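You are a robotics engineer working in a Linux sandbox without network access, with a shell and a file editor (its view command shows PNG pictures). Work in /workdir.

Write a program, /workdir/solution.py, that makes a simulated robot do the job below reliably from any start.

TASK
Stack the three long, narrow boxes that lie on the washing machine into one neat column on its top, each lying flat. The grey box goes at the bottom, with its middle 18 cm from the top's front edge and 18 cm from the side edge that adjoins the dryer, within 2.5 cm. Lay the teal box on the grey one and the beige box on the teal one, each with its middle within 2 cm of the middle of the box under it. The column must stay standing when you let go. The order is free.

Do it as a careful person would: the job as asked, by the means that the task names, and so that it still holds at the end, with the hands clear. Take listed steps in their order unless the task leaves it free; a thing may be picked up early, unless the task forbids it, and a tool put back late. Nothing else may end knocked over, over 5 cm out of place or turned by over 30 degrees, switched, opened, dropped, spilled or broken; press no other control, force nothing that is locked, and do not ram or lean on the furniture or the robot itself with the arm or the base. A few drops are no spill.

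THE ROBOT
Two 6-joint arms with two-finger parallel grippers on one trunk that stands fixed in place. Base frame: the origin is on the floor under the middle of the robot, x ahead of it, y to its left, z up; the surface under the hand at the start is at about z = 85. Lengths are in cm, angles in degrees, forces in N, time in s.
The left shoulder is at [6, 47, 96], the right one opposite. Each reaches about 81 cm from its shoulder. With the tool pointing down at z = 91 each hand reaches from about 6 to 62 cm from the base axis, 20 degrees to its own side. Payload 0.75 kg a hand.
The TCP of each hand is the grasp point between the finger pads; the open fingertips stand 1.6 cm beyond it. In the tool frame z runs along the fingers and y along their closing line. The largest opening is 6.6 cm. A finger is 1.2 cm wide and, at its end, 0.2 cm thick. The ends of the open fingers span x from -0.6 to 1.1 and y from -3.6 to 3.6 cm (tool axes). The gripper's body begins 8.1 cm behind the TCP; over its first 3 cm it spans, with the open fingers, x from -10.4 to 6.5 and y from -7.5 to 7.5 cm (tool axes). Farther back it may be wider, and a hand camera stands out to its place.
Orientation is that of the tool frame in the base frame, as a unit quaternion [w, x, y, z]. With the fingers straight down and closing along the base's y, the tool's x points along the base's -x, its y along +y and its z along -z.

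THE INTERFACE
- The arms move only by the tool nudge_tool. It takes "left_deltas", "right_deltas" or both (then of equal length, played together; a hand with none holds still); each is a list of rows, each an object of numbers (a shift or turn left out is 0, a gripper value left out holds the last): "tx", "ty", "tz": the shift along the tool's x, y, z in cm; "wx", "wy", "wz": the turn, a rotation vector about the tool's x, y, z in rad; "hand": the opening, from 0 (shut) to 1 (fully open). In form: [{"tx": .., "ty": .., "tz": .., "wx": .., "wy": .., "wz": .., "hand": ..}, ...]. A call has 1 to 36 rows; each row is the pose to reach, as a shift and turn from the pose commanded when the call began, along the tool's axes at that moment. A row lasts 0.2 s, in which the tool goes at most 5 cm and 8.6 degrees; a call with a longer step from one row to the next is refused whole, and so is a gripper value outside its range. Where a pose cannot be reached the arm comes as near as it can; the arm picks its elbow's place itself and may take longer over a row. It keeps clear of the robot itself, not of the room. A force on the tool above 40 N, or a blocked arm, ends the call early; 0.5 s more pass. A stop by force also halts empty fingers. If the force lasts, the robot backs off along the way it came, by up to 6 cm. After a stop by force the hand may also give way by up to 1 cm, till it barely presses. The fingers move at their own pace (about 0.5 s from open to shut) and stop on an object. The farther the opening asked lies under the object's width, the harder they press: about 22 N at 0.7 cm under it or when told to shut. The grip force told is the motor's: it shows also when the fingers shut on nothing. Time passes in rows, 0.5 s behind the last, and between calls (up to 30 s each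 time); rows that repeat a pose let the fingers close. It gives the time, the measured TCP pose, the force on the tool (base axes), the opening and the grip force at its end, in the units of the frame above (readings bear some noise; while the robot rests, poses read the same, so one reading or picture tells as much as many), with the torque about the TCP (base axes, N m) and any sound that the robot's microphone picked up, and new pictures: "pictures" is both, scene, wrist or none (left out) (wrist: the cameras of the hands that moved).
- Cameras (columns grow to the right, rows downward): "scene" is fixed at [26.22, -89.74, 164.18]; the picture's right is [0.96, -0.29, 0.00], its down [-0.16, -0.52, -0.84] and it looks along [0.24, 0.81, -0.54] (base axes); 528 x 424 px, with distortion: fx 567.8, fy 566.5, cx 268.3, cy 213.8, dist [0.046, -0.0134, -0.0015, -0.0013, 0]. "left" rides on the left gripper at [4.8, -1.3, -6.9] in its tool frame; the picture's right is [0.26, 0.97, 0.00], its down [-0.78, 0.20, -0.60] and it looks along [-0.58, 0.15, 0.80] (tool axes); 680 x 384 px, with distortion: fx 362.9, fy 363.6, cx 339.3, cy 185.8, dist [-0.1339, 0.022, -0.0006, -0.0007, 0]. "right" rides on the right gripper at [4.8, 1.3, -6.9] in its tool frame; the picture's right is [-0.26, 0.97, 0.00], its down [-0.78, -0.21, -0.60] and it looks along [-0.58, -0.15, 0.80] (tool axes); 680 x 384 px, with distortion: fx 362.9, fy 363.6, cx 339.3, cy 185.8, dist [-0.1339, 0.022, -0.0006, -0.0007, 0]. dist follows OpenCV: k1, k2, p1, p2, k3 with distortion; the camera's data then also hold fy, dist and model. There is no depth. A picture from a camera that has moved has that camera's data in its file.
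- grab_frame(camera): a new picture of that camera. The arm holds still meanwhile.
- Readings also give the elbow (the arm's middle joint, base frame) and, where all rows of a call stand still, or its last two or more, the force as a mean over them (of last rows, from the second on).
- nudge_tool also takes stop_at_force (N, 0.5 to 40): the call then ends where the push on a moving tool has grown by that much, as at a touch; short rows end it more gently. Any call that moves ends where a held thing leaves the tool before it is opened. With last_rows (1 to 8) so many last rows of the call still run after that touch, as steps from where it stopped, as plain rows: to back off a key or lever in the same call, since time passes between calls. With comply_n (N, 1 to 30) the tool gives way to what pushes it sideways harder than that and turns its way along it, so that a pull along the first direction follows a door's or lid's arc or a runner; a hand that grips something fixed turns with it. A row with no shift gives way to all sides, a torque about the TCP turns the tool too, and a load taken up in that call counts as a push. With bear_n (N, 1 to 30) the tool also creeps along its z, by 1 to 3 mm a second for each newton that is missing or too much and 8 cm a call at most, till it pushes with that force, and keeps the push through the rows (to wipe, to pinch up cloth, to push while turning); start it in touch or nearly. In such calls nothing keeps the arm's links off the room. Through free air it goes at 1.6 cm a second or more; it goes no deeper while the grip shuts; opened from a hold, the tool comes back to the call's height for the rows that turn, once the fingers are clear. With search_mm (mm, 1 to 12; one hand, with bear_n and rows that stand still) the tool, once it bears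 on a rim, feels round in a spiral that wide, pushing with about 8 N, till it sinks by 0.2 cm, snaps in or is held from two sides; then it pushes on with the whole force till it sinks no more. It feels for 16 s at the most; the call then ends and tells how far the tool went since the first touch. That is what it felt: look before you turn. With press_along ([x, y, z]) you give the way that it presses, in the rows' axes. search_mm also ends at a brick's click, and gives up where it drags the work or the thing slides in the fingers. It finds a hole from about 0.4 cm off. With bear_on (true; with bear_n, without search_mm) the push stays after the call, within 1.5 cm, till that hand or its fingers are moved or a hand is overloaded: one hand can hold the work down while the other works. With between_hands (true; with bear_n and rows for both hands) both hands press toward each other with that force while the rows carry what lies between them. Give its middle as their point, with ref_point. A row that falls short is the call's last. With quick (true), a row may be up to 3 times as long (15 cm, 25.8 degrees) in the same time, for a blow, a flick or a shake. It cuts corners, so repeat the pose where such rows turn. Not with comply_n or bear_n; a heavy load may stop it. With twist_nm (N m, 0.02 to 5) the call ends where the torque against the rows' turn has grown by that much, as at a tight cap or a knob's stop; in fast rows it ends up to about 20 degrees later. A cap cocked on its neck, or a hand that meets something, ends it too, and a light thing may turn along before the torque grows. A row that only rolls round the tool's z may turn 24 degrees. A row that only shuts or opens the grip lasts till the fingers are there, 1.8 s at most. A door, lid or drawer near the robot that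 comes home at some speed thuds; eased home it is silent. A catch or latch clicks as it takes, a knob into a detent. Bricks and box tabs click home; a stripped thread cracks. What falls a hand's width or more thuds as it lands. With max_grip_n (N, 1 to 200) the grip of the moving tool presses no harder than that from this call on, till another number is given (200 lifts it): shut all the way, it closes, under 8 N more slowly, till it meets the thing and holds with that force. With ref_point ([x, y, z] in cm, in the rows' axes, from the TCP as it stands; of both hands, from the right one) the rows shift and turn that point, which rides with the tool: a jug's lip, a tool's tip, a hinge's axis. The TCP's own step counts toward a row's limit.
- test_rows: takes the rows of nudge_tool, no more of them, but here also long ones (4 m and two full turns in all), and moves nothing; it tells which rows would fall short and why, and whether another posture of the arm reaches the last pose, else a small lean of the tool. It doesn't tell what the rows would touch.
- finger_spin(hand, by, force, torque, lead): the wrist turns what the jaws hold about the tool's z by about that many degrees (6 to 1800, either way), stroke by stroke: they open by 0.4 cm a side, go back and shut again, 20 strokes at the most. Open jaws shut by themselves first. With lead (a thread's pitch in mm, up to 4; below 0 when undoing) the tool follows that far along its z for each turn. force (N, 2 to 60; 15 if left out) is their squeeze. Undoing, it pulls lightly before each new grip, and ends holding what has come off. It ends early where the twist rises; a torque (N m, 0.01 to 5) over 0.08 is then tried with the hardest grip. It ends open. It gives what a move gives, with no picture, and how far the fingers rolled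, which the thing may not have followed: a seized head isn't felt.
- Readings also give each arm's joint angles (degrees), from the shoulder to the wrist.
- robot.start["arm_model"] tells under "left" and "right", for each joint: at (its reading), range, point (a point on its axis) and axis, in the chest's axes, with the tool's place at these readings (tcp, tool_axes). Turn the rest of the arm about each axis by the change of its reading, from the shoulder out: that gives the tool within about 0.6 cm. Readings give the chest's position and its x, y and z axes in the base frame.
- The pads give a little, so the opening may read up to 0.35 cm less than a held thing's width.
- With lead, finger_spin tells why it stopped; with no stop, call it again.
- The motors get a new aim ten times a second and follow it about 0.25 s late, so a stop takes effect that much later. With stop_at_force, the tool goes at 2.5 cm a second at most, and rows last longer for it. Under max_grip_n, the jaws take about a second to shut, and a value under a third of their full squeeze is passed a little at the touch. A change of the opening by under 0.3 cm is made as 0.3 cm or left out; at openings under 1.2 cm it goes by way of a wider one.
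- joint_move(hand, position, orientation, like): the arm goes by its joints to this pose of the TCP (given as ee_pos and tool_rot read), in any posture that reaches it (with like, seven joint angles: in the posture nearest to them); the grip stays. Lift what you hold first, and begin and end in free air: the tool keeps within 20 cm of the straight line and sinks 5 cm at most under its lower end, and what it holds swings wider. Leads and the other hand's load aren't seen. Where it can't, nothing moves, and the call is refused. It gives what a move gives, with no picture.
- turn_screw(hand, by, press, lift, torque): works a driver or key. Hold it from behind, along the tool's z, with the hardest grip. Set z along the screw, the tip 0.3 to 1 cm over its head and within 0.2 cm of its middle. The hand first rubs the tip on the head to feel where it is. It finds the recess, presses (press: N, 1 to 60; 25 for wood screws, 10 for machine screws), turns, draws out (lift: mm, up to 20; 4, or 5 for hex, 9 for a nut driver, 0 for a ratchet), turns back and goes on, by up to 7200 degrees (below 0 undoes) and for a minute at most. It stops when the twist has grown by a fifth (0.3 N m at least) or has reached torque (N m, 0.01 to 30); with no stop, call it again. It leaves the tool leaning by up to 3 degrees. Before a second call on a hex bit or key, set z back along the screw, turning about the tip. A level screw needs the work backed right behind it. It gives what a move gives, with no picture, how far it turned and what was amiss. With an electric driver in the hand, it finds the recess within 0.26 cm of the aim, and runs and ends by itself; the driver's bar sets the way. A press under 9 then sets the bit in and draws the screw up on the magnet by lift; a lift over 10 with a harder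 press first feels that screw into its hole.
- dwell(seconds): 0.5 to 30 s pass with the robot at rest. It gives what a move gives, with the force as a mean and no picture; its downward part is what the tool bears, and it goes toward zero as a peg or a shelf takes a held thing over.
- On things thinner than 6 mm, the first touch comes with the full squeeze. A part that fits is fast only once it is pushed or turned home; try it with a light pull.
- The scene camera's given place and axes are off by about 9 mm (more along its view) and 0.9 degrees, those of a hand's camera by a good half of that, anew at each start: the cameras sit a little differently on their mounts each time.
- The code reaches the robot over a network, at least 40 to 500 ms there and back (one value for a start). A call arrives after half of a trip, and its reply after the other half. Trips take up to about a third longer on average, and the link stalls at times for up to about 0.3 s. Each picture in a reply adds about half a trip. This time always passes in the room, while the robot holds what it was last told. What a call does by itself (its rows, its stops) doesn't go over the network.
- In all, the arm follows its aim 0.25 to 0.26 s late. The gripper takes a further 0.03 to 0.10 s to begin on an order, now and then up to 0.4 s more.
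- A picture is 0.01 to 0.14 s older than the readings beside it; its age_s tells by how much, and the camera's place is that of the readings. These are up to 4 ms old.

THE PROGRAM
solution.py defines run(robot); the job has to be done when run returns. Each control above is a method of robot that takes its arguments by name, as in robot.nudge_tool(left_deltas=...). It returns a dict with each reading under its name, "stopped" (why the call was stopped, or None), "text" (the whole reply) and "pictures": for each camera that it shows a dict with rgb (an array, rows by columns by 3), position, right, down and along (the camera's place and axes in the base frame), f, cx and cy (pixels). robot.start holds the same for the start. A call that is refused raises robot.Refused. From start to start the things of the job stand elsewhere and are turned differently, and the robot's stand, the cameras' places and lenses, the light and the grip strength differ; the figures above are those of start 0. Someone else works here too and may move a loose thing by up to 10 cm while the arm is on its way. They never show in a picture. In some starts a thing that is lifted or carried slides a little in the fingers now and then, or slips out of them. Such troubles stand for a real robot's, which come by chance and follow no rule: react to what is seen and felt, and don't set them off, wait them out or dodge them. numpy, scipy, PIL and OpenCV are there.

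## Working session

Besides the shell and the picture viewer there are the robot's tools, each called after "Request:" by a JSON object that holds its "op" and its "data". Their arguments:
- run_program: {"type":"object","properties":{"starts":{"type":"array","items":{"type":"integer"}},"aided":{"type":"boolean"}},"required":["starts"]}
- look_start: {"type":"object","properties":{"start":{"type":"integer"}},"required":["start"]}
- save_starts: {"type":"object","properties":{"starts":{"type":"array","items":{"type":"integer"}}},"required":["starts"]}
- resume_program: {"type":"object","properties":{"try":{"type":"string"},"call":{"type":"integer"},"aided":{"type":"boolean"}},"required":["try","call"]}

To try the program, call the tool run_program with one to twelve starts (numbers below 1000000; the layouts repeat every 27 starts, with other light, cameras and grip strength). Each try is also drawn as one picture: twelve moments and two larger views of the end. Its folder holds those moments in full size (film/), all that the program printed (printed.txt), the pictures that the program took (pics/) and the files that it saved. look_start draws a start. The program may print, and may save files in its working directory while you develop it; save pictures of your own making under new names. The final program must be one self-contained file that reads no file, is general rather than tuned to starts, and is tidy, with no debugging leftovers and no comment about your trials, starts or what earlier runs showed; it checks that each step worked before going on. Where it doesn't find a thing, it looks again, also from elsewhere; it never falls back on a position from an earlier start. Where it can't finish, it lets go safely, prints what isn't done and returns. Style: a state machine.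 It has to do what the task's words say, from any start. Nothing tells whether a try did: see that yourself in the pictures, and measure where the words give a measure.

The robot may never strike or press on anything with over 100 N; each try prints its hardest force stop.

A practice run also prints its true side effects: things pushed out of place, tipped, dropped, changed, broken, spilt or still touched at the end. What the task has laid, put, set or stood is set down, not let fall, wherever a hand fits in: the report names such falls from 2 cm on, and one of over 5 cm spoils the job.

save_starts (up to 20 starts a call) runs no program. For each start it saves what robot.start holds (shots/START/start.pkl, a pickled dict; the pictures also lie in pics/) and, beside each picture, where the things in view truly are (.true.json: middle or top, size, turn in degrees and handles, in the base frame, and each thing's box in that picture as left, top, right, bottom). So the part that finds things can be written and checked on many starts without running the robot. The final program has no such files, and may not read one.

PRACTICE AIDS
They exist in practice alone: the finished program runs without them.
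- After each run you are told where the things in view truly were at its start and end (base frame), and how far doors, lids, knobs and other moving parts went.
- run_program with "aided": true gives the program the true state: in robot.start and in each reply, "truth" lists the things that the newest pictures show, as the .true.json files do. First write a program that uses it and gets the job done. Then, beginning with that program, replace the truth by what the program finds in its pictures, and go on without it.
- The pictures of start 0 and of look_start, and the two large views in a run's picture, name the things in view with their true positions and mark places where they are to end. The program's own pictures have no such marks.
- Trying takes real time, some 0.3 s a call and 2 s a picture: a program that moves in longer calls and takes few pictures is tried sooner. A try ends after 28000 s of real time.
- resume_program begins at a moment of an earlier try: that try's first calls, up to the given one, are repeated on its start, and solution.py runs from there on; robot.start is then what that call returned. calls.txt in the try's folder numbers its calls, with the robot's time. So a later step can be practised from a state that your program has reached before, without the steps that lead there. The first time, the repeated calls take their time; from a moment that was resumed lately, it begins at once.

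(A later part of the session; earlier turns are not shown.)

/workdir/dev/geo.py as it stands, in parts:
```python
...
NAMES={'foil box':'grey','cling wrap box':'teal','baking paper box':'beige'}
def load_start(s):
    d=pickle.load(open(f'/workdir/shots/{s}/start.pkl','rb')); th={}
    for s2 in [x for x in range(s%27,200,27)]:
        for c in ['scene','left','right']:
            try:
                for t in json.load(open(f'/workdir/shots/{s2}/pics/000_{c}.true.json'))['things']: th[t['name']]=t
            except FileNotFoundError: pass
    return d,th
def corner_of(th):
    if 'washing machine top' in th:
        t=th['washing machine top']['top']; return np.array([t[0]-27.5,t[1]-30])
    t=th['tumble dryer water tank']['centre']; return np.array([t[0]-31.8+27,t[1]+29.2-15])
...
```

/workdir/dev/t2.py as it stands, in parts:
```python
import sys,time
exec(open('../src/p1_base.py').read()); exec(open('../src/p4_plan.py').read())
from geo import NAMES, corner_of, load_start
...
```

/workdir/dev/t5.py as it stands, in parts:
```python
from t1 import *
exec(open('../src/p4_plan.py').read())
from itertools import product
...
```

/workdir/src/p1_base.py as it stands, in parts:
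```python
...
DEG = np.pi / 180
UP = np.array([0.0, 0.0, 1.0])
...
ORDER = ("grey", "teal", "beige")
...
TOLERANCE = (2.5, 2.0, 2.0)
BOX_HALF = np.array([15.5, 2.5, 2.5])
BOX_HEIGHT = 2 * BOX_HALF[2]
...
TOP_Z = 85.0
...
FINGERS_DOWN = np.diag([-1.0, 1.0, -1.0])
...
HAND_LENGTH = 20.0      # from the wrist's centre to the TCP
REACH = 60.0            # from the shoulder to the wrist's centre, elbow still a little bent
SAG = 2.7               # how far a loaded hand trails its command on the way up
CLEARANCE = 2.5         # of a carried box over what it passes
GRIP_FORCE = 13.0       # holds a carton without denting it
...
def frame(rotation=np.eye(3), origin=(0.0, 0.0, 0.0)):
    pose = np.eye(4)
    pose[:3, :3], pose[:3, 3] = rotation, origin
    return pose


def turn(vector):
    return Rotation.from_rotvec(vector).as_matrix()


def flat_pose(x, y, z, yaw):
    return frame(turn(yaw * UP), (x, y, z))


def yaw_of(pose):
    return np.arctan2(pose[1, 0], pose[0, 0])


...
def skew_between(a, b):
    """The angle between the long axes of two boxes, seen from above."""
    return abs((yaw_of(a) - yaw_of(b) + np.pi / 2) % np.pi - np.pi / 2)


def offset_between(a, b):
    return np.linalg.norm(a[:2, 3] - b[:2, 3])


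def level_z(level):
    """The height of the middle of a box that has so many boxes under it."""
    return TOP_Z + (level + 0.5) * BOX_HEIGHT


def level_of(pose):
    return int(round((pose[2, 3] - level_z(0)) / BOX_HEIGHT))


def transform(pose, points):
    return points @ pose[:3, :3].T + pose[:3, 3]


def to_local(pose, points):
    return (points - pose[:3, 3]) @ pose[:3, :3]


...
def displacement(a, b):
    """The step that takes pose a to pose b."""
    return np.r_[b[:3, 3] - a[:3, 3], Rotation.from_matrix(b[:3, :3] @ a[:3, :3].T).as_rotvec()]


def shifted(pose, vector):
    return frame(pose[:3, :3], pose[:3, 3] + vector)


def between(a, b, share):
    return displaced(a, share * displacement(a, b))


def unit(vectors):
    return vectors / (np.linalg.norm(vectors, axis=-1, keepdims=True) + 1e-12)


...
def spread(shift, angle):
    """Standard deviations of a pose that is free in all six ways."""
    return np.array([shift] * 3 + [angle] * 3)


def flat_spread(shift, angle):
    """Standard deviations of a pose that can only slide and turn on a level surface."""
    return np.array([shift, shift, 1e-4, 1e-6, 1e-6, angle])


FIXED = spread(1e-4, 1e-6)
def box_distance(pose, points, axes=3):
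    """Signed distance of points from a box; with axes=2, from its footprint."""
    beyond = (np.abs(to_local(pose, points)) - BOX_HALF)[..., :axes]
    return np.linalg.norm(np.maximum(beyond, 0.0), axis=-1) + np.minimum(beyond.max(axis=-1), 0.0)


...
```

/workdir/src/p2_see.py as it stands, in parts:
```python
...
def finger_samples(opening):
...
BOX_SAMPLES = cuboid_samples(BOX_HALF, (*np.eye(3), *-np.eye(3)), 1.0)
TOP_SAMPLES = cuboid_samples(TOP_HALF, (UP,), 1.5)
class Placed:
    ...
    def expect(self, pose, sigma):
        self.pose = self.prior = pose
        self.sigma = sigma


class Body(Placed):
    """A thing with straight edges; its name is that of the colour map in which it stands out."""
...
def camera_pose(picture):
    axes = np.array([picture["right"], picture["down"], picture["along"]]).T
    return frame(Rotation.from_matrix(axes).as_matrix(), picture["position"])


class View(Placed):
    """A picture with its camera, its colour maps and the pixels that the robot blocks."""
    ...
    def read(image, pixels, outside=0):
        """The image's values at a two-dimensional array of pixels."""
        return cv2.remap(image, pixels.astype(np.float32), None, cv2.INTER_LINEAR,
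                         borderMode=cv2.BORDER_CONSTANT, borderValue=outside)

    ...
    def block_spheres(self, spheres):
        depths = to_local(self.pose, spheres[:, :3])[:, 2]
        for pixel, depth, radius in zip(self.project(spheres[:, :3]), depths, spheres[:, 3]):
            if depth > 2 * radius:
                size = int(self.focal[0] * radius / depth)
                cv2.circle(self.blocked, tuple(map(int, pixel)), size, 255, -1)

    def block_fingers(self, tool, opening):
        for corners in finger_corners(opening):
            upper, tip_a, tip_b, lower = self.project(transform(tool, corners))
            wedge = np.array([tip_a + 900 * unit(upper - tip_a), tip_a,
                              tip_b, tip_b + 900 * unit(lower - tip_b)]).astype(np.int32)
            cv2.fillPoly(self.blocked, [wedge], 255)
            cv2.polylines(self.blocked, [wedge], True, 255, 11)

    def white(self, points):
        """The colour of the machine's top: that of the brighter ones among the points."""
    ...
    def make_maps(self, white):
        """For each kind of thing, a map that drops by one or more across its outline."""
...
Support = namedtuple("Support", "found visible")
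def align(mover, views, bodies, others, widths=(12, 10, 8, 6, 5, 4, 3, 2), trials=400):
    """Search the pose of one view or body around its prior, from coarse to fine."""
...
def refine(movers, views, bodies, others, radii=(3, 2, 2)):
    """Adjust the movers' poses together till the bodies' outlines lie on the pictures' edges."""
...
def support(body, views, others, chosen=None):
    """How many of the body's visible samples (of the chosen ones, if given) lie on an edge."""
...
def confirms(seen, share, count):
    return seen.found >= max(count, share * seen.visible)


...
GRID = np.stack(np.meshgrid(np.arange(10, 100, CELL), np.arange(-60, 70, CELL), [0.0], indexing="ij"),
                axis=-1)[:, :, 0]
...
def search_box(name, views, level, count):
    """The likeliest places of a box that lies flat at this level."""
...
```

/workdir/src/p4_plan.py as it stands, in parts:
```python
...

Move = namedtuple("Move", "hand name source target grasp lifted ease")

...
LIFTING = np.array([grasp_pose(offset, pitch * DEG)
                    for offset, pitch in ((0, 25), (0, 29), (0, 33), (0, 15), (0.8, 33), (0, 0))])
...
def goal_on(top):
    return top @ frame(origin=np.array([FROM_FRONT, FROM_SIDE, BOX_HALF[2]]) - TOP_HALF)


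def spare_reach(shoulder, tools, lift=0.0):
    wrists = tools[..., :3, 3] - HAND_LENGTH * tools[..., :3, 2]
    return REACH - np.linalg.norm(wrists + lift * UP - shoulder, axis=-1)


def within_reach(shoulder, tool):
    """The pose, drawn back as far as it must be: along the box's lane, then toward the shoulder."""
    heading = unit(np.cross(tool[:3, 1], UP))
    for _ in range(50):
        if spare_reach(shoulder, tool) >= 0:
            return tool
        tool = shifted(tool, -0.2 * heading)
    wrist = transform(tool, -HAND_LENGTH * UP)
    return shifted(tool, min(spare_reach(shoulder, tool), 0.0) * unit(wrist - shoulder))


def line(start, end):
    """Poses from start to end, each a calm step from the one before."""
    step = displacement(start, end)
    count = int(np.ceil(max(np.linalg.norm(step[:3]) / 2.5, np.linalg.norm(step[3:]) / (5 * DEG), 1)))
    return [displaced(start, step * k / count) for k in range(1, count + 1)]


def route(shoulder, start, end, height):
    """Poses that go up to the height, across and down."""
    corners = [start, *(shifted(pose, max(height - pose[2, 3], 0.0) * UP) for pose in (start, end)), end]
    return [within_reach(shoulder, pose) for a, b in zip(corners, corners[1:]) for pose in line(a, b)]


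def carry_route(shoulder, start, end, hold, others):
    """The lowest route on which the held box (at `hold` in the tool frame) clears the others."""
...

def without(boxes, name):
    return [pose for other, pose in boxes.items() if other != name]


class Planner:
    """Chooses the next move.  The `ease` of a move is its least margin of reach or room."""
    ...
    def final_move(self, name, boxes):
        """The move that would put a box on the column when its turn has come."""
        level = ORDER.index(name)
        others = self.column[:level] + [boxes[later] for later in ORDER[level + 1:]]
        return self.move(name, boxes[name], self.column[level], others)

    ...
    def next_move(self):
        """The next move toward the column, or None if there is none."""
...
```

```bash
cd /workdir; cat > src/p3_world.py <<'E'
# --------------------------------------------------------------------------- keeping track

AHEAD = GRID[40:130:3, 80:200:3] + TOP_Z * UP
BOX_ENDS = np.abs(BOX_SAMPLES[:, 1, 0]) < 0.5
MEASURED_EDGES = [TOP_SAMPLES[:, 3, axis] < -0.5 for axis in (0, 1)]


def fit_box(name, pose, sigma, views, others):
    body = Body(name, BOX_SAMPLES, pose, sigma)
    align(body, views, [body], others, widths=(9, 7, 5, 4, 3, 2), trials=200)
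    refine([body], views, [body], others)
    return body


def is_seen(body, views, others):
    return (confirms(support(body, views, others), 0.5, 20)
            and confirms(support(body, views, others, BOX_ENDS), 0.4, 4))


def rests_on(upper, lower):
    return level_of(upper) == level_of(lower) + 1 and box_distance(lower, upper[:3, 3], 2) < 0.5


def locate_box(name, expected, views, others):
    """The box as the views show it: where it is expected, or else anywhere; None if it is nowhere."""
    def evidence(body):
        found, visible = support(body, views, others)
        return found - 0.7 * (visible - found)

    if expected is not None:
        covered = any(rests_on(other.pose, expected) for other in others)
        body = fit_box(name, expected, flat_spread(0.3, DEG) if covered else flat_spread(0.8, 2 * DEG), views, others)
        if is_seen(body, views, others):
            return body
        if covered:
            return Body(name, BOX_SAMPLES, expected, FIXED)
    places = [pose for level in range(len(ORDER)) for pose in search_box(name, views, level, 3 - level)]
    places += [shifted(other.pose, -BOX_HEIGHT * UP) for other in others if level_of(other.pose) > 0]
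    bodies = [fit_box(name, pose, flat_spread(1.2, 3 * DEG), views, others) for pose in places]
    return max((body for body in bodies if is_seen(body, views, others)), key=evidence, default=None)


class Sight:
    """Keeps track of the machine's top and the boxes with the three cameras."""

    def __init__(self, robot, arms):
        self.robot, self.arms = robot, arms
        self.whites = {}
        self.scene_camera = self.top = None
        self.boxes = {}

    def take(self, camera):
        picture = self.robot.grab_frame(camera=camera)["pictures"][camera]
        view = View(camera, picture, camera_pose(picture), spread(0.7, 0.5 * DEG))
        view.make_maps(self.whites.setdefault(camera, view.white(AHEAD)))
        if camera in self.arms:
            arm = self.arms[camera]
            arm.find_mount(view)
            view.expect(arm.tool @ arm.mount, arm.doubt)
            view.block_fingers(arm.tool, arm.opening)
        elif self.scene_camera is not None:
            view.expect(self.scene_camera, FIXED)
        for hand, arm in self.arms.items():
            if hand != camera:
                view.block_spheres(arm.spheres())
        return view

    def locate_boxes(self, expected, views):
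        """The boxes that the views show, the highest first since they hide the others."""
        bodies = {name: Body(name, BOX_SAMPLES, pose, FIXED) for name, pose in expected.items()}
        for name in sorted(ORDER, key=lambda name: -expected[name][2, 3] if name in expected else 0.0):
            bodies[name] = locate_box(name, expected.get(name), views, without(bodies, name))
            if bodies[name] is None:
                del bodies[name]
        return list(bodies.values())

    @staticmethod
    def register(views, marks, others):
        """Correct the poses of the hands' cameras by things whose places are known."""
        for view in views:
            align(view, [view], marks, others)
            refine([view], [view], marks, others)

    def find_top(self, views, boxes):
        """The machine's top: the large white rectangle around the boxes."""
        middle = np.mean([box.pose[:3, 3] for box in boxes], axis=0)
        top = Body("top", TOP_SAMPLES, flat_pose(*middle[:2], TOP_Z, 0.0), flat_spread(7.0, 3 * DEG))
        align(top, views, [top], boxes, widths=(28, 22, 16, 12, 9, 6, 4, 3, 2), trials=600)
        refine([top], views, [top], boxes, radii=(6, 4, 3))
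        return top

    def observe(self):
        """Look with all cameras; tells whether the top and every box were seen."""
        views = scene, *hands = [self.take(camera) for camera in ("scene", *self.arms)]
        top = [] if self.top is None else [Body("top", TOP_SAMPLES, self.top, FIXED)]
        boxes = self.locate_boxes(self.boxes, [scene])
        if not boxes + top:
            return False
        self.register(hands, boxes + top, boxes)
        boxes = self.locate_boxes({**self.boxes, **{box.name: box.pose for box in boxes}}, views)
        if not boxes:
            return False
        top = top or [self.find_top(views, boxes)]
        refine(views + boxes + top, views, boxes + top, boxes, radii=(4, 3, 2, 2))
        if self.top is None:
            if not all(confirms(support(top[0], views, boxes, edge), 0.3, 15) for edge in MEASURED_EDGES):
                return False
            self.scene_camera, self.top = scene.pose, top[0].pose
        for view in hands:
            if confirms(Support(*np.sum([support(body, [view], boxes) for body in boxes + top], axis=0)), 0.45, 30):
                self.arms[view.name].learn(view.pose)
        self.boxes.update({box.name: upright(box.pose) for box in boxes})
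        return len(boxes) == len(ORDER)

    def find_held(self, name, expected, hand):
        """The pose of a box in a hand, as the other two cameras show it; None if they don't."""
        views = [self.take(camera) for camera in ("scene", *self.arms) if camera != hand]
        others = [Body(other, BOX_SAMPLES, pose, FIXED) for other, pose in self.boxes.items() if other != name]
        body = fit_box(name, expected, np.array([1.5, 0.7, 0.7, 2 * DEG, 5 * DEG, 2.5 * DEG]), views, others)
        return body.pose if is_seen(body, views, others) else None


E
cat > src/p5_act.py <<'E'
# --------------------------------------------------------------------------- arms

HAND_SPHERES = np.array([[0, 0, -14, 5.0], [0, 4.5, -9, 4.5], [0, -4.5, -9, 4.5], [-5, 0, -11, 3.0],
                         [-8.5, 0, -10.5, 4.0], [5.5, 0, -7.5, 2.5], [0, 4.5, -4, 2.8], [0, -4.5, -4, 2.8],
                         [0, 3.3, 0, 1.9], [0, -3.3, 0, 1.9]])


class Arm:
    """One arm: its readings, its commanded pose and what the pictures tell of its errors."""

    def __init__(self, robot, hand):
        self.robot, self.hand = robot, hand
        self.shoulder = np.add(robot.start["chest position"], robot.start["arm_model"][hand]["point"][1])
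        self.note(robot.start)
        self.command = self.read
        self.mount = np.linalg.inv(self.read) @ camera_pose(robot.start["pictures"][hand])
        self.mount_found = False
        self.shift, self.twist = np.zeros(3), np.eye(3)
        self.doubt = spread(0.6, 2.2 * DEG)

    def note(self, reply):
        w, x, y, z = reply[f"{self.hand}_tool_rot"]
        self.read = frame(Rotation.from_quat([x, y, z, w]).as_matrix(), reply[f"{self.hand}_ee_pos"])
        self.elbow = np.array(reply[f"{self.hand}_elbow"])
        self.opening = reply[f"{self.hand}_opening"]

    @property
    def tool(self):
        """Where the tool really is."""
        return frame(self.read[:3, :3] @ self.twist, self.read[:3, 3] + self.shift)

    def as_read(self, tool):
        """What the readings will be when the tool really is at this pose."""
        return frame(tool[:3, :3] @ self.twist.T, tool[:3, 3] - self.shift)

    @property
    def true_shoulder(self):
        """The point around which the arm's real reach lies, with the hand slanted for work."""
        return self.shoulder + wrist_of(LIFTING[0]) - wrist_of(self.as_read(LIFTING[0]))

    @property
    def holds_box(self):
        return abs(self.opening - 2 * BOX_HALF[1]) < 0.7

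    def find_mount(self, view):
        """Find the camera's place on the hand from the fingers in its picture."""
        if not self.mount_found:
            fingers = Body("fingers", finger_samples(self.opening), np.eye(4), FIXED)
            view.expect(self.mount, spread(0.45, 0.3 * DEG))
            align(view, [view], [fingers], [], widths=(16, 12, 10, 8, 6, 4, 3, 2))
            refine([view], [view], [fingers], [])
            if confirms(support(fingers, [view], []), 0.75, 40):
                self.mount, self.mount_found = view.pose, True

    def learn(self, camera):
        """Take the error of the readings from the true pose of the hand's camera."""
        tool = camera @ np.linalg.inv(self.mount)
        self.shift, self.twist = tool[:3, 3] - self.read[:3, 3], self.read[:3, :3].T @ tool[:3, :3]
        self.doubt = spread(0.4, DEG)

    def spheres(self):
        """Rows of (x, y, z, radius) that cover the arm."""
        links = np.r_[np.linspace(self.shoulder, self.elbow, 8), np.linspace(self.elbow, wrist_of(self.read), 8)]
        return np.r_[np.c_[links, np.full(len(links), 5.5)],
                     np.c_[transform(self.tool, HAND_SPHERES[:, :3]), HAND_SPHERES[:, 3]]]

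    def follow(self, poses, opening=None, rest=2):
        """Go through the poses and come to rest; tells whether the arm did so unhindered."""
        poses = poses + poses[-1:] * rest
        for first in range(0, len(poses), 36):
            part = poses[first:first + 36]
            rows = []
            for pose in part:
                step = displacement(np.eye(4), np.linalg.inv(self.command) @ pose)
                rows.append(dict(zip(("tx", "ty", "tz", "wx", "wy", "wz"), step.tolist())))
                if opening is not None:
                    rows[-1]["hand"] = opening
            reply = self.robot.nudge_tool(**{f"{self.hand}_deltas": rows}, max_grip_n=GRIP_FORCE)
            self.note(reply)
            self.command = part[-1]
            if reply["stopped"] or any("out of reach" in key for key in reply):
                self.command = self.read
                return False
        return True

    def travel(self, end, height):
        return self.follow(route(self.shoulder, self.command, end, height))

    def sink_to(self, goal):
        """Go on down till the readings are at the goal, allowing for how they now differ from the command."""
        self.command = shifted(self.read, -DRAG * UP)
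        return self.follow(line(self.command, within_reach(self.shoulder, shifted(goal, -DRAG * UP))), rest=1)

    def sink_by(self, depth):
        """Go straight on down; tells how much of the way the hand failed to follow."""
        self.follow(line(self.command, shifted(self.command, -depth * UP), 0.6), rest=1)
        return self.read[2, 3] - self.command[2, 3] - DRAG

    def grip(self):
        self.follow([self.command], opening=0.0, rest=5)

    def let_go(self):
        """Take the load off what lies under the hand, and open it."""
        eased = shifted(self.command, np.clip(self.read[2, 3] - self.command[2, 3] - DRAG, 0.0, 1.5) * UP)
        self.follow([eased], rest=0)
        self.follow([eased], opening=1.0, rest=3)


# --------------------------------------------------------------------------- the job

def viewpoint(x, y, z, pitch, yaw):
    return frame(turn(yaw * DEG * UP) @ turn([0.0, -pitch * DEG, 0.0]) @ FINGERS_DOWN, (x, y, z))


VIEWPOINTS = ({"left": viewpoint(16, 21, 120, 22, -36), "right": viewpoint(14, -25, 118, 8, 50)},
              {"left": viewpoint(26, 36, 120, 8, -40), "right": viewpoint(22, -10, 120, 14, 20)},
              {"left": viewpoint(24, 14, 118, 4, -10), "right": viewpoint(28, -36, 118, 4, 62)})
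MAX_MOVES = 24


class State(Enum):
    SURVEY = auto()
    PLAN = auto()
    APPROACH = auto()
    GRASP = auto()
    CARRY = auto()
    AIM = auto()
    LOWER = auto()
    RELEASE = auto()
    END = auto()


class Job:
    """The state machine: each state does its step, checks it and names the next state."""

    def __init__(self, robot):
        self.arms = {hand: Arm(robot, hand) for hand in ("left", "right")}
        self.sight = Sight(robot, self.arms)
        self.steps = {State.SURVEY: self.survey, State.PLAN: self.plan, State.APPROACH: self.approach,
                      State.GRASP: self.grasp, State.CARRY: self.carry, State.AIM: self.aim,
                      State.LOWER: self.lower, State.RELEASE: self.release}
        self.moves = 0
        self.placings = dict.fromkeys(ORDER, 0)
        self.move = self.arm = self.hold = self.goal = None

    def run(self):
        state = State.SURVEY
        while state is not State.END:
            state = self.steps[state]()

    def safe_height(self):
        """The height of the TCP at which an empty hand clears every box."""
        highest = max((pose[2, 3] for pose in self.sight.boxes.values()), default=level_z(len(ORDER)))
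        return highest + BOX_HALF[2] + 9.0

    def park(self, arm, pose):
        if np.linalg.norm(displacement(arm.command, pose)) > 1.0:
            arm.travel(pose, self.safe_height())

    def place_for(self, level):
        return shifted(self.sight.boxes[ORDER[level - 1]], BOX_HEIGHT * UP) if level else goal_on(self.sight.top)

    def count_built(self):
        """How many boxes are in place.  One that is easy to move again must be well within its tolerance."""
        for level, name in enumerate(ORDER):
            pose, place = self.sight.boxes[name], self.place_for(level)
            settled = self.placings[name] >= 3 or any(rests_on(other, pose) for other in without(self.sight.boxes, name))
            if (level_of(pose) != level or offset_between(pose, place) > TOLERANCE[level] - (0.3 if settled else 0.9)
                    or level and skew_between(pose, place) > (8 if settled else 4) * DEG):
                return level
        return len(ORDER)

    def give_up(self, reason, built):
        print(f"Not done: {reason}; not known to be in place: {', '.join(ORDER[built:])}.")
        for hand, arm in self.arms.items():
            self.park(arm, VIEWPOINTS[0][hand])
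        return State.END

    def survey(self):
        for poses in VIEWPOINTS:
            for hand, arm in self.arms.items():
                self.park(arm, poses[hand])
            if self.sight.observe():
                return State.PLAN
        return self.give_up("the machine's top or a box is not to be seen", 0)

    def plan(self):
        built = self.count_built()
        if built == len(ORDER):
            print("Done:", ", ".join(f"{name} {offset_between(self.sight.boxes[name], self.place_for(level)):.1f} cm"
                                     for level, name in enumerate(ORDER)), "off.")
            return State.END
        self.moves += 1
        if self.moves > MAX_MOVES:
            return self.give_up("too many attempts", built)
        shoulders = {hand: arm.true_shoulder for hand, arm in self.arms.items()}
        self.move = Planner(shoulders, self.sight.top, dict(self.sight.boxes), built).next_move()
        if self.move is None:
            return self.give_up("no arm can bring the next box", built)
        self.arm = self.arms[self.move.hand]
        return State.APPROACH

    def approach(self):
        """Hover over the box and look again: it, or another one, may have been moved meanwhile."""
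        for hand, arm in self.arms.items():
            if arm is not self.arm:
                self.park(arm, VIEWPOINTS[0][hand])
        planned = dict(self.sight.boxes)
        hover = self.over_box(self.move.source, 3.0)
        if not self.arm.travel(hover, self.safe_height() + 2.0) or not self.sight.observe():
            return State.SURVEY
        if any(np.abs(displacement(pose, self.sight.boxes[name]) / spread(1.0, 3 * DEG)).max() > 1
               for name, pose in planned.items()):
            print("A box is no longer where it was.")
            return State.PLAN
        return State.GRASP

    def over_box(self, pose, gap):
        """The readings at which the fingertips are so far over the box, ready for the grasp."""
        depth = BOX_HALF[2] - self.move.grasp[2, 3]
        return self.arm.as_read(shifted(pose @ self.move.grasp, (depth + FINGERTIP + gap) * UP))

    def grasp(self):
        pose = self.sight.boxes[self.move.name]
        goal = self.arm.as_read(pose @ self.move.grasp)
        self.arm.sink_to(self.over_box(pose, 1.2))
        self.arm.sink_to(self.over_box(pose, 0.0))
        self.arm.sink_to(goal)
        along, across, height = to_local(pose, self.arm.tool[:3, 3]) - self.move.grasp[:3, 3]
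        if abs(along) > 1.2 or abs(across) > 0.9 or height > 0.8:
            print(f"The fingers did not get around the {self.move.name} box.")
            return State.SURVEY
        self.arm.grip()
        if not self.arm.holds_box:
            print(f"The {self.move.name} box is not in the grip.")
            return State.RELEASE
        self.hold = np.linalg.inv(self.arm.read) @ self.arm.tool @ np.linalg.inv(self.move.grasp)
        return State.CARRY

    def carry(self):
        arm, move = self.arm, self.move
        self.goal = move.target @ np.linalg.inv(self.hold)
        for _ in range(3):
            if move.lifted:
                path = carry_route(arm.shoulder, arm.command, shifted(self.goal, CLEARANCE * UP), self.hold,
                                   without(self.sight.boxes, move.name))
            else:
                path = route(arm.shoulder, arm.command, shifted(self.goal, 0.5 * UP), self.goal[2, 3] + SAG + 0.6)
            arrived = arm.follow(path)
            if not arm.holds_box:
                print(f"The {move.name} box slipped out of the fingers.")
                return State.RELEASE
            if arrived:
                break
        return State.AIM

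    def aim(self):
        """See how the box sits in the fingers now, and where the hand must go to set it on its target."""
        arm, move = self.arm, self.move
        seen = self.sight.find_held(move.name, arm.read @ self.hold, move.hand) if move.lifted else None
        if seen is not None:
            self.hold = np.linalg.inv(arm.read) @ seen
            for share in (1.0, 0.5, 0.0):
                rotation = between(self.goal, move.target @ np.linalg.inv(self.hold), share)[:3, :3]
                goal = frame(rotation, move.target[:3, 3] - rotation @ self.hold[:3, 3])
                if spare_reach(arm.shoulder, goal) >= 0:
                    break
            self.goal = goal
        return State.LOWER

    def lower(self):
        """Ease the box down till what lies under it takes its weight."""
        arm = self.arm
        if self.move.lifted:
            arm.sink_to(shifted(self.goal, 1.6 * UP))
            arm.sink_to(shifted(self.goal, 0.6 * UP))
        depth = 1.3
        while arm.holds_box and arm.tool[2, 3] > TOP_Z + 2.0 and arm.sink_by(depth) < 0.5:
            depth = 0.7
        self.placings[self.move.name] += self.move.final
        self.sight.boxes[self.move.name] = upright(shifted(arm.read @ self.hold, 0 * UP))
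        return State.RELEASE

    def release(self):
        self.arm.let_go()
        return State.SURVEY


def run(robot):
    Job(robot).run()
E
python3 - <<'E'
s=open('src/p1_base.py').read()
s=s.replace('''CLEARANCE = 2.5 ''','''DRAG = 0.6              # how far it trails on the way down
FINGERTIP = 1.6         # beyond the TCP
CLEARANCE = 2.5 ''')
s=s.replace('''def transform(''','''def upright(pose):
    """A box's pose laid flat on the nearest level, its long axis pointing away from the robot."""
    yaw = (yaw_of(pose) + np.pi / 2) % np.pi - np.pi / 2
    return flat_pose(*pose[:2, 3], level_z(max(level_of(pose), 0)), yaw)


def without(things, name):
    return [thing for other, thing in things.items() if other != name]


def transform(''')
open('src/p1_base.py','w').write(s)
s=open('src/p4_plan.py').read()
s=s.replace('''def without(boxes, name):
    return [pose for other, pose in boxes.items() if other != name]


''','')
s=s.replace('''def spare_reach(shoulder, tools, lift=0.0):
    wrists = tools[..., :3, 3] - HAND_LENGTH * tools[..., :3, 2]
    return REACH - np.linalg.norm(wrists + lift * UP - shoulder, axis=-1)
''','''def wrist_of(tools):
    return tools[..., :3, 3] - HAND_LENGTH * tools[..., :3, 2]


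def spare_reach(shoulder, tools, lift=0.0):
    return REACH - np.linalg.norm(wrist_of(tools) + lift * UP - shoulder, axis=-1)
''')
s=s.replace('''    wrist = transform(tool, -HAND_LENGTH * UP)
    return shifted(tool, min(spare_reach(shoulder, tool), 0.0) * unit(wrist - shoulder))''','''    return shifted(tool, min(spare_reach(shoulder, tool), 0.0) * unit(wrist_of(tool) - shoulder))''')
s=s.replace('def line(start, end):','def line(start, end, stride=2.5):').replace('np.linalg.norm(step[:3]) / 2.5','np.linalg.norm(step[:3]) / stride')
s=s.replace('"hand name source target grasp lifted ease")','"hand name source target grasp lifted ease final", defaults=[False])')
s=s.replace('return self.move(name, boxes[name], self.column[level], others)','return self.move(name, boxes[name], self.column[level], others)._replace(final=True)')
open('src/p4_plan.py','w').write(s)
E
cat > dev/tail.py <<'E'


# ---- development only
import pickle, time, traceback
_N = {'foil box': 'grey', 'cling wrap box': 'teal', 'baking paper box': 'beige'}
class _Rec:
    def __init__(s, robot):
        s.r = robot; s.start = robot.start; s.Refused = robot.Refused; s.log = []; s.truth = {}; s.keep('start', {}, robot.start)
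    def keep(s, name, kw, rep):
        for t in rep.get('truth') or []: s.truth[_N.get(t['name'], t['name'])] = t
        slim = {k: v for k, v in rep.items() if k != 'pictures'}
        slim['pictures'] = {c: {k: v for k, v in p.items() if k != 'rgb'} for c, p in rep.get('pictures', {}).items()}
        s.log.append((name, kw, slim))
        if rep.get('stopped') or any('reach' in k for k in rep): print('   !!', len(s.log) - 1, rep.get('stopped'), [k for k in rep if 'reach' in k])
    def __getattr__(s, name):
        def call(**kw):
            rep = getattr(s.r, name)(**kw); s.keep(name, kw, rep); return rep
        return call
def run(robot):
    rec = _Rec(robot); job = Job(rec); trace = []; out = open('trace.txt', 'w')
    def wrap(state, step):
        def f():
            t = time.process_time(); nxt = step(); txt = ''
            if state in (State.SURVEY, State.APPROACH):
                for n, p in job.sight.boxes.items():
                    txt += ' %s(%.1f,%.1f,L%d,%.0f)' % (n[0], *p[:2, 3], level_of(p), yaw_of(p) / DEG)
                    if n in rec.truth: txt += 'e[%.1f,%.1f]' % tuple(p[:2, 3] - rec.truth[n]['centre'][:2])
            if state is State.PLAN and nxt is State.APPROACH:
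                m = job.move; txt = '%s %s %s-> (%.1f,%.1f,L%d,%.0f) p%.0f o%.1f e%.1f' % (m.hand, m.name, '' if m.lifted else 'drag', *m.target[:2, 3], level_of(m.target), yaw_of(m.target) / DEG, np.degrees(np.arcsin(m.grasp[0, 2])), -m.grasp[0, 3], m.ease)
                print(len(rec.log) - 1, txt)
            if state is State.AIM:
                p = job.arm.read @ job.hold; d = displacement(job.move.grasp, np.linalg.inv(p) @ job.arm.tool); txt = 'held %s rot %s slid %s %s' % (p[:3, 3].round(1), (displacement(np.eye(4), p)[3:] / DEG).round(1), d[:3].round(1), (d[3:] / DEG).round(1))
                if job.move.name in rec.truth: t_ = rec.truth[job.move.name]; txt += ' true %s y%s t%s' % (t_['centre'], t_['yaw'], t_['tilt'])
            print(len(rec.log) - 1, state.name, '->', nxt.name, '%.1fs' % (time.process_time() - t), txt, file=out, flush=True)
            trace.append(dict(call=len(rec.log) - 1, state=state.name, boxes=dict(job.sight.boxes), top=job.sight.top, scene=job.sight.scene_camera, whites=dict(job.sight.whites), hold=job.hold, goal=job.goal, move=job.move and tuple(job.move), truth=dict(rec.truth),
                              arms={h: {k: v for k, v in vars(a).items() if k != 'robot'} for h, a in job.arms.items()}))
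            return nxt
        return f
    job.steps = {k: wrap(k, v) for k, v in job.steps.items()}
    try: job.run()
    finally: pickle.dump((rec.log, trace), open('log.pkl', 'wb'))
E
cat > build.sh <<'E'
#!/bin/bash
cd /workdir
{ cat src/p1_base.py; echo; cat src/p2_see.py; echo; cat src/p3_world.py src/p4_plan.py src/p5_act.py; } > dev/sol.py
if [ "$1" = final ]; then cp dev/sol.py solution.py; else cat dev/sol.py dev/tail.py > solution.py; fi
python3 -c "import solution"; rm -rf __pycache__; wc -l solution.py
E
chmod +x build.sh; ./build.sh
cat > dev/t6.py <<'E'
import sys,time
from sol import *
from geo import NAMES, corner_of, load_start
class Fake:
    def __init__(s,d): s.start=d
    def grab_frame(s,camera): return s.start
for s in map(int,sys.argv[1:]) if sys.argv[1:] else range(40):
    d,th=load_start(s); r=Fake(d); arms={h:Arm(r,h) for h in ['left','right']}; S=Sight(r,arms); t=time.time(); ok=S.observe()
    print(s,ok,'%.1fs'%(time.time()-t),None if S.top is None else ((S.top[:2,3]-corner_of(th)-[27.5,30]).round(1),round(yaw_of(S.top)/DEG,1)),[(n,(S.boxes[NAMES[n]][:3,3]-th[n]['centre']).round(1)) and (S.boxes[NAMES[n]][:3,3]-th[n]['centre']).round(1).tolist() if NAMES[n] in S.boxes else None for n in NAMES],[a.mount_found for a in arms.values()])
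E
cd dev; python3 t6.py
```

```text
1102 solution.py
0 True 1.9s (array([0.3, 0. ]), np.float64(-0.5)) [[0.7, 0.2, 0.0], [0.5, 0.1, 0.0], [0.6, 0.3, 0.0]] [True, True]
1 False 2.3s (array([ -0.1, -17.9]), np.float64(0.4)) [None, [-12.6, -25.4, 5.0], [1.2, 3.9, 0.0]] [True, True]
2 False 1.9s None [None, None, None] [True, True]
3 True 1.8s (array([-0.5,  1. ]), np.float64(0.4)) [[-0.3, 1.2, 0.0], [-0.0, 0.9, 0.0], [-0.1, 1.1, 0.0]] [True, True]
4 False 1.8s None [None, None, None] [True, True]
5 True 1.8s (array([ 0.6, -2.1]), np.float64(-1.2)) [[0.3, -4.6, 5.0], [1.1, -2.0, 0.0], [1.4, -2.1, 0.0]] [False, True]
6 False 2.3s None [None, None, None] [True, True]
7 True 1.9s (array([-0.2, -2.1]), np.float64(-0.8)) [[0.0, 2.7, 5.0], [-0.4, -2.1, 0.0], [0.0, -2.0, 0.0]] [True, True]
8 False 2.3s (array([-3.9,  3.7]), np.float64(-0.9)) [[-0.9, -1.2, 0.0], None, [-9.6, 29.9, 0.0]] [True, True]
9 False 1.8s None [None, None, None] [True, True]
10 False 2.3s (array([-0.2,  1.3]), np.float64(0.8)) [None, [0.4, 1.4, 0.0], [0.1, 1.5, 0.0]] [True, True]
11 True 2.4s (array([-0.6, -0.2]), np.float64(-0.6)) [[-0.4, -0.2, 0.0], [-0.6, -0.5, 0.0], [-0.5, -0.3, 0.0]] [True, True]
12 True 2.3s (array([-0.5,  0.2]), np.float64(0.1)) [[-0.3, 0.3, 0.0], [-0.1, 0.1, 0.0], [-0.2, 0.2, 0.0]] [True, True]
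13 False 1.8s None [None, None, None] [True, True]
14 True 1.8s (array([-3.5, -0.8]), np.float64(-1.0)) [[-2.7, -0.9, 0.0], [-3.2, -0.9, 0.0], [-2.8, -0.8, 0.0]] [True, True]
15 False 2.4s None [None, None, None] [True, True]
16 True 1.8s (array([ -1.7, -20.3]), np.float64(-0.4)) [[0.2, 0.5, 0.0], [-11.6, -30.7, 5.0], [0.3, 0.6, 0.0]] [True, True]
17 False 2.7s (array([0.1, 1.1]), np.float64(0.6)) [None, [1.5, 0.7, 0.0], [0.2, 1.1, 0.0]] [True, True]
18 True 1.8s (array([0.1, 0.5]), np.float64(0.3)) [[0.2, 0.7, 0.0], [0.3, 0.5, 0.0], [0.4, 0.7, 0.0]] [True, True]
19 False 2.3s None [None, None, None] [True, True]
20 True 1.7s (array([ 0.8, -0.6]), np.float64(-0.1)) [[1.1, -0.4, 0.0], [1.0, -0.7, 0.0], [1.1, -0.3, 0.0]] [True, True]
21 True 1.7s (array([-0.4,  1.2]), np.float64(-0.3)) [[0.1, -0.1, 0.0], [-0.2, 1.0, 0.0], [-0.2, 0.3, 0.0]] [True, True]
22 True 2.2s (array([-0.6, -0.4]), np.float64(-0.4)) [[-0.3, -0.2, 0.0], [-0.3, -0.5, 0.0], [-0.2, -0.3, 0.0]] [True, True]
23 True 1.8s (array([0.9, 1. ]), np.float64(-1.0)) [[1.5, 1.0, 0.0], [-1.9, 0.8, 5.0], [1.2, 1.1, 0.0]] [True, True]
24 True 1.6s (array([-0.4, -0.4]), np.float64(-0.4)) [[-0.1, -0.3, 0.0], [-0.3, -0.4, 0.0], [-0.1, -0.3, 0.0]] [True, True]
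25 False 2.3s None [None, None, None] [True, True]
26 False 2.4s (array([ -0.3, -20.2]), np.float64(0.0)) [[0.1, 0.8, 0.0], [-0.0, 1.2, 0.0], None] [True, True]
27 True 1.5s (array([  0.6, -23.2]), np.float64(0.5)) [[0.7, -0.8, 0.0], [0.9, -0.9, 0.0], [0.8, -0.8, 0.0]] [False, True]
28 False 1.4s None [None, None, None] [True, True]
29 True 1.7s (array([-0.1,  0.1]), np.float64(0.4)) [[0.1, 0.3, 0.0], [0.2, 0.1, 0.0], [0.2, 0.3, 0.0]] [True, True]
30 False 1.7s None [None, None, None] [True, True]
31 False 2.2s None [None, None, None] [False, True]
32 False 2.1s None [None, None, None] [True, True]
33 False 2.3s None [None, None, None] [True, True]
34 False 1.7s None [None, None, None] [True, True]
35 False 2.6s None [None, None, None] [True, True]
36 True 1.7s (array([0.4, 0.2]), np.float64(0.7)) [[0.5, 0.3, 0.0], [1.0, -0.0, 0.0], [0.7, 0.2, 0.0]] [True, True]
37 True 1.8s (array([ 0.8, -1.8]), np.float64(0.6)) [[1.9, 5.4, 5.0], [1.3, -1.3, 0.0], [1.1, -1.1, 0.0]] [True, True]
38 True 1.8s (array([-0.5,  0. ]), np.float64(-0.1)) [[-0.2, 0.0, 0.0], [0.7, -0.7, 0.0], [0.1, -0.1, 0.0]] [True, True]
39 True 1.8s (array([0.2, 2.2]), np.float64(-0.0)) [[0.2, 1.3, 0.0], [0.3, 1.6, 0.0], [0.3, 1.4, 0.0]] [True, True]
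```

```bash
cd /workdir; cat dev/sol.py dev/tail.py > solution.py; cat >> solution.py <<'E'
def run(robot):
    rec = _Rec(robot); job = Job(rec)
    for poses in VIEWPOINTS:
        for hand, arm in job.arms.items(): job.park(arm, poses[hand])
        for c in ('scene', 'left', 'right'): rec.grab_frame(camera=c)
    pickle.dump((rec.log, []), open('log.pkl', 'wb'))
E
```

```text
(no output)
```

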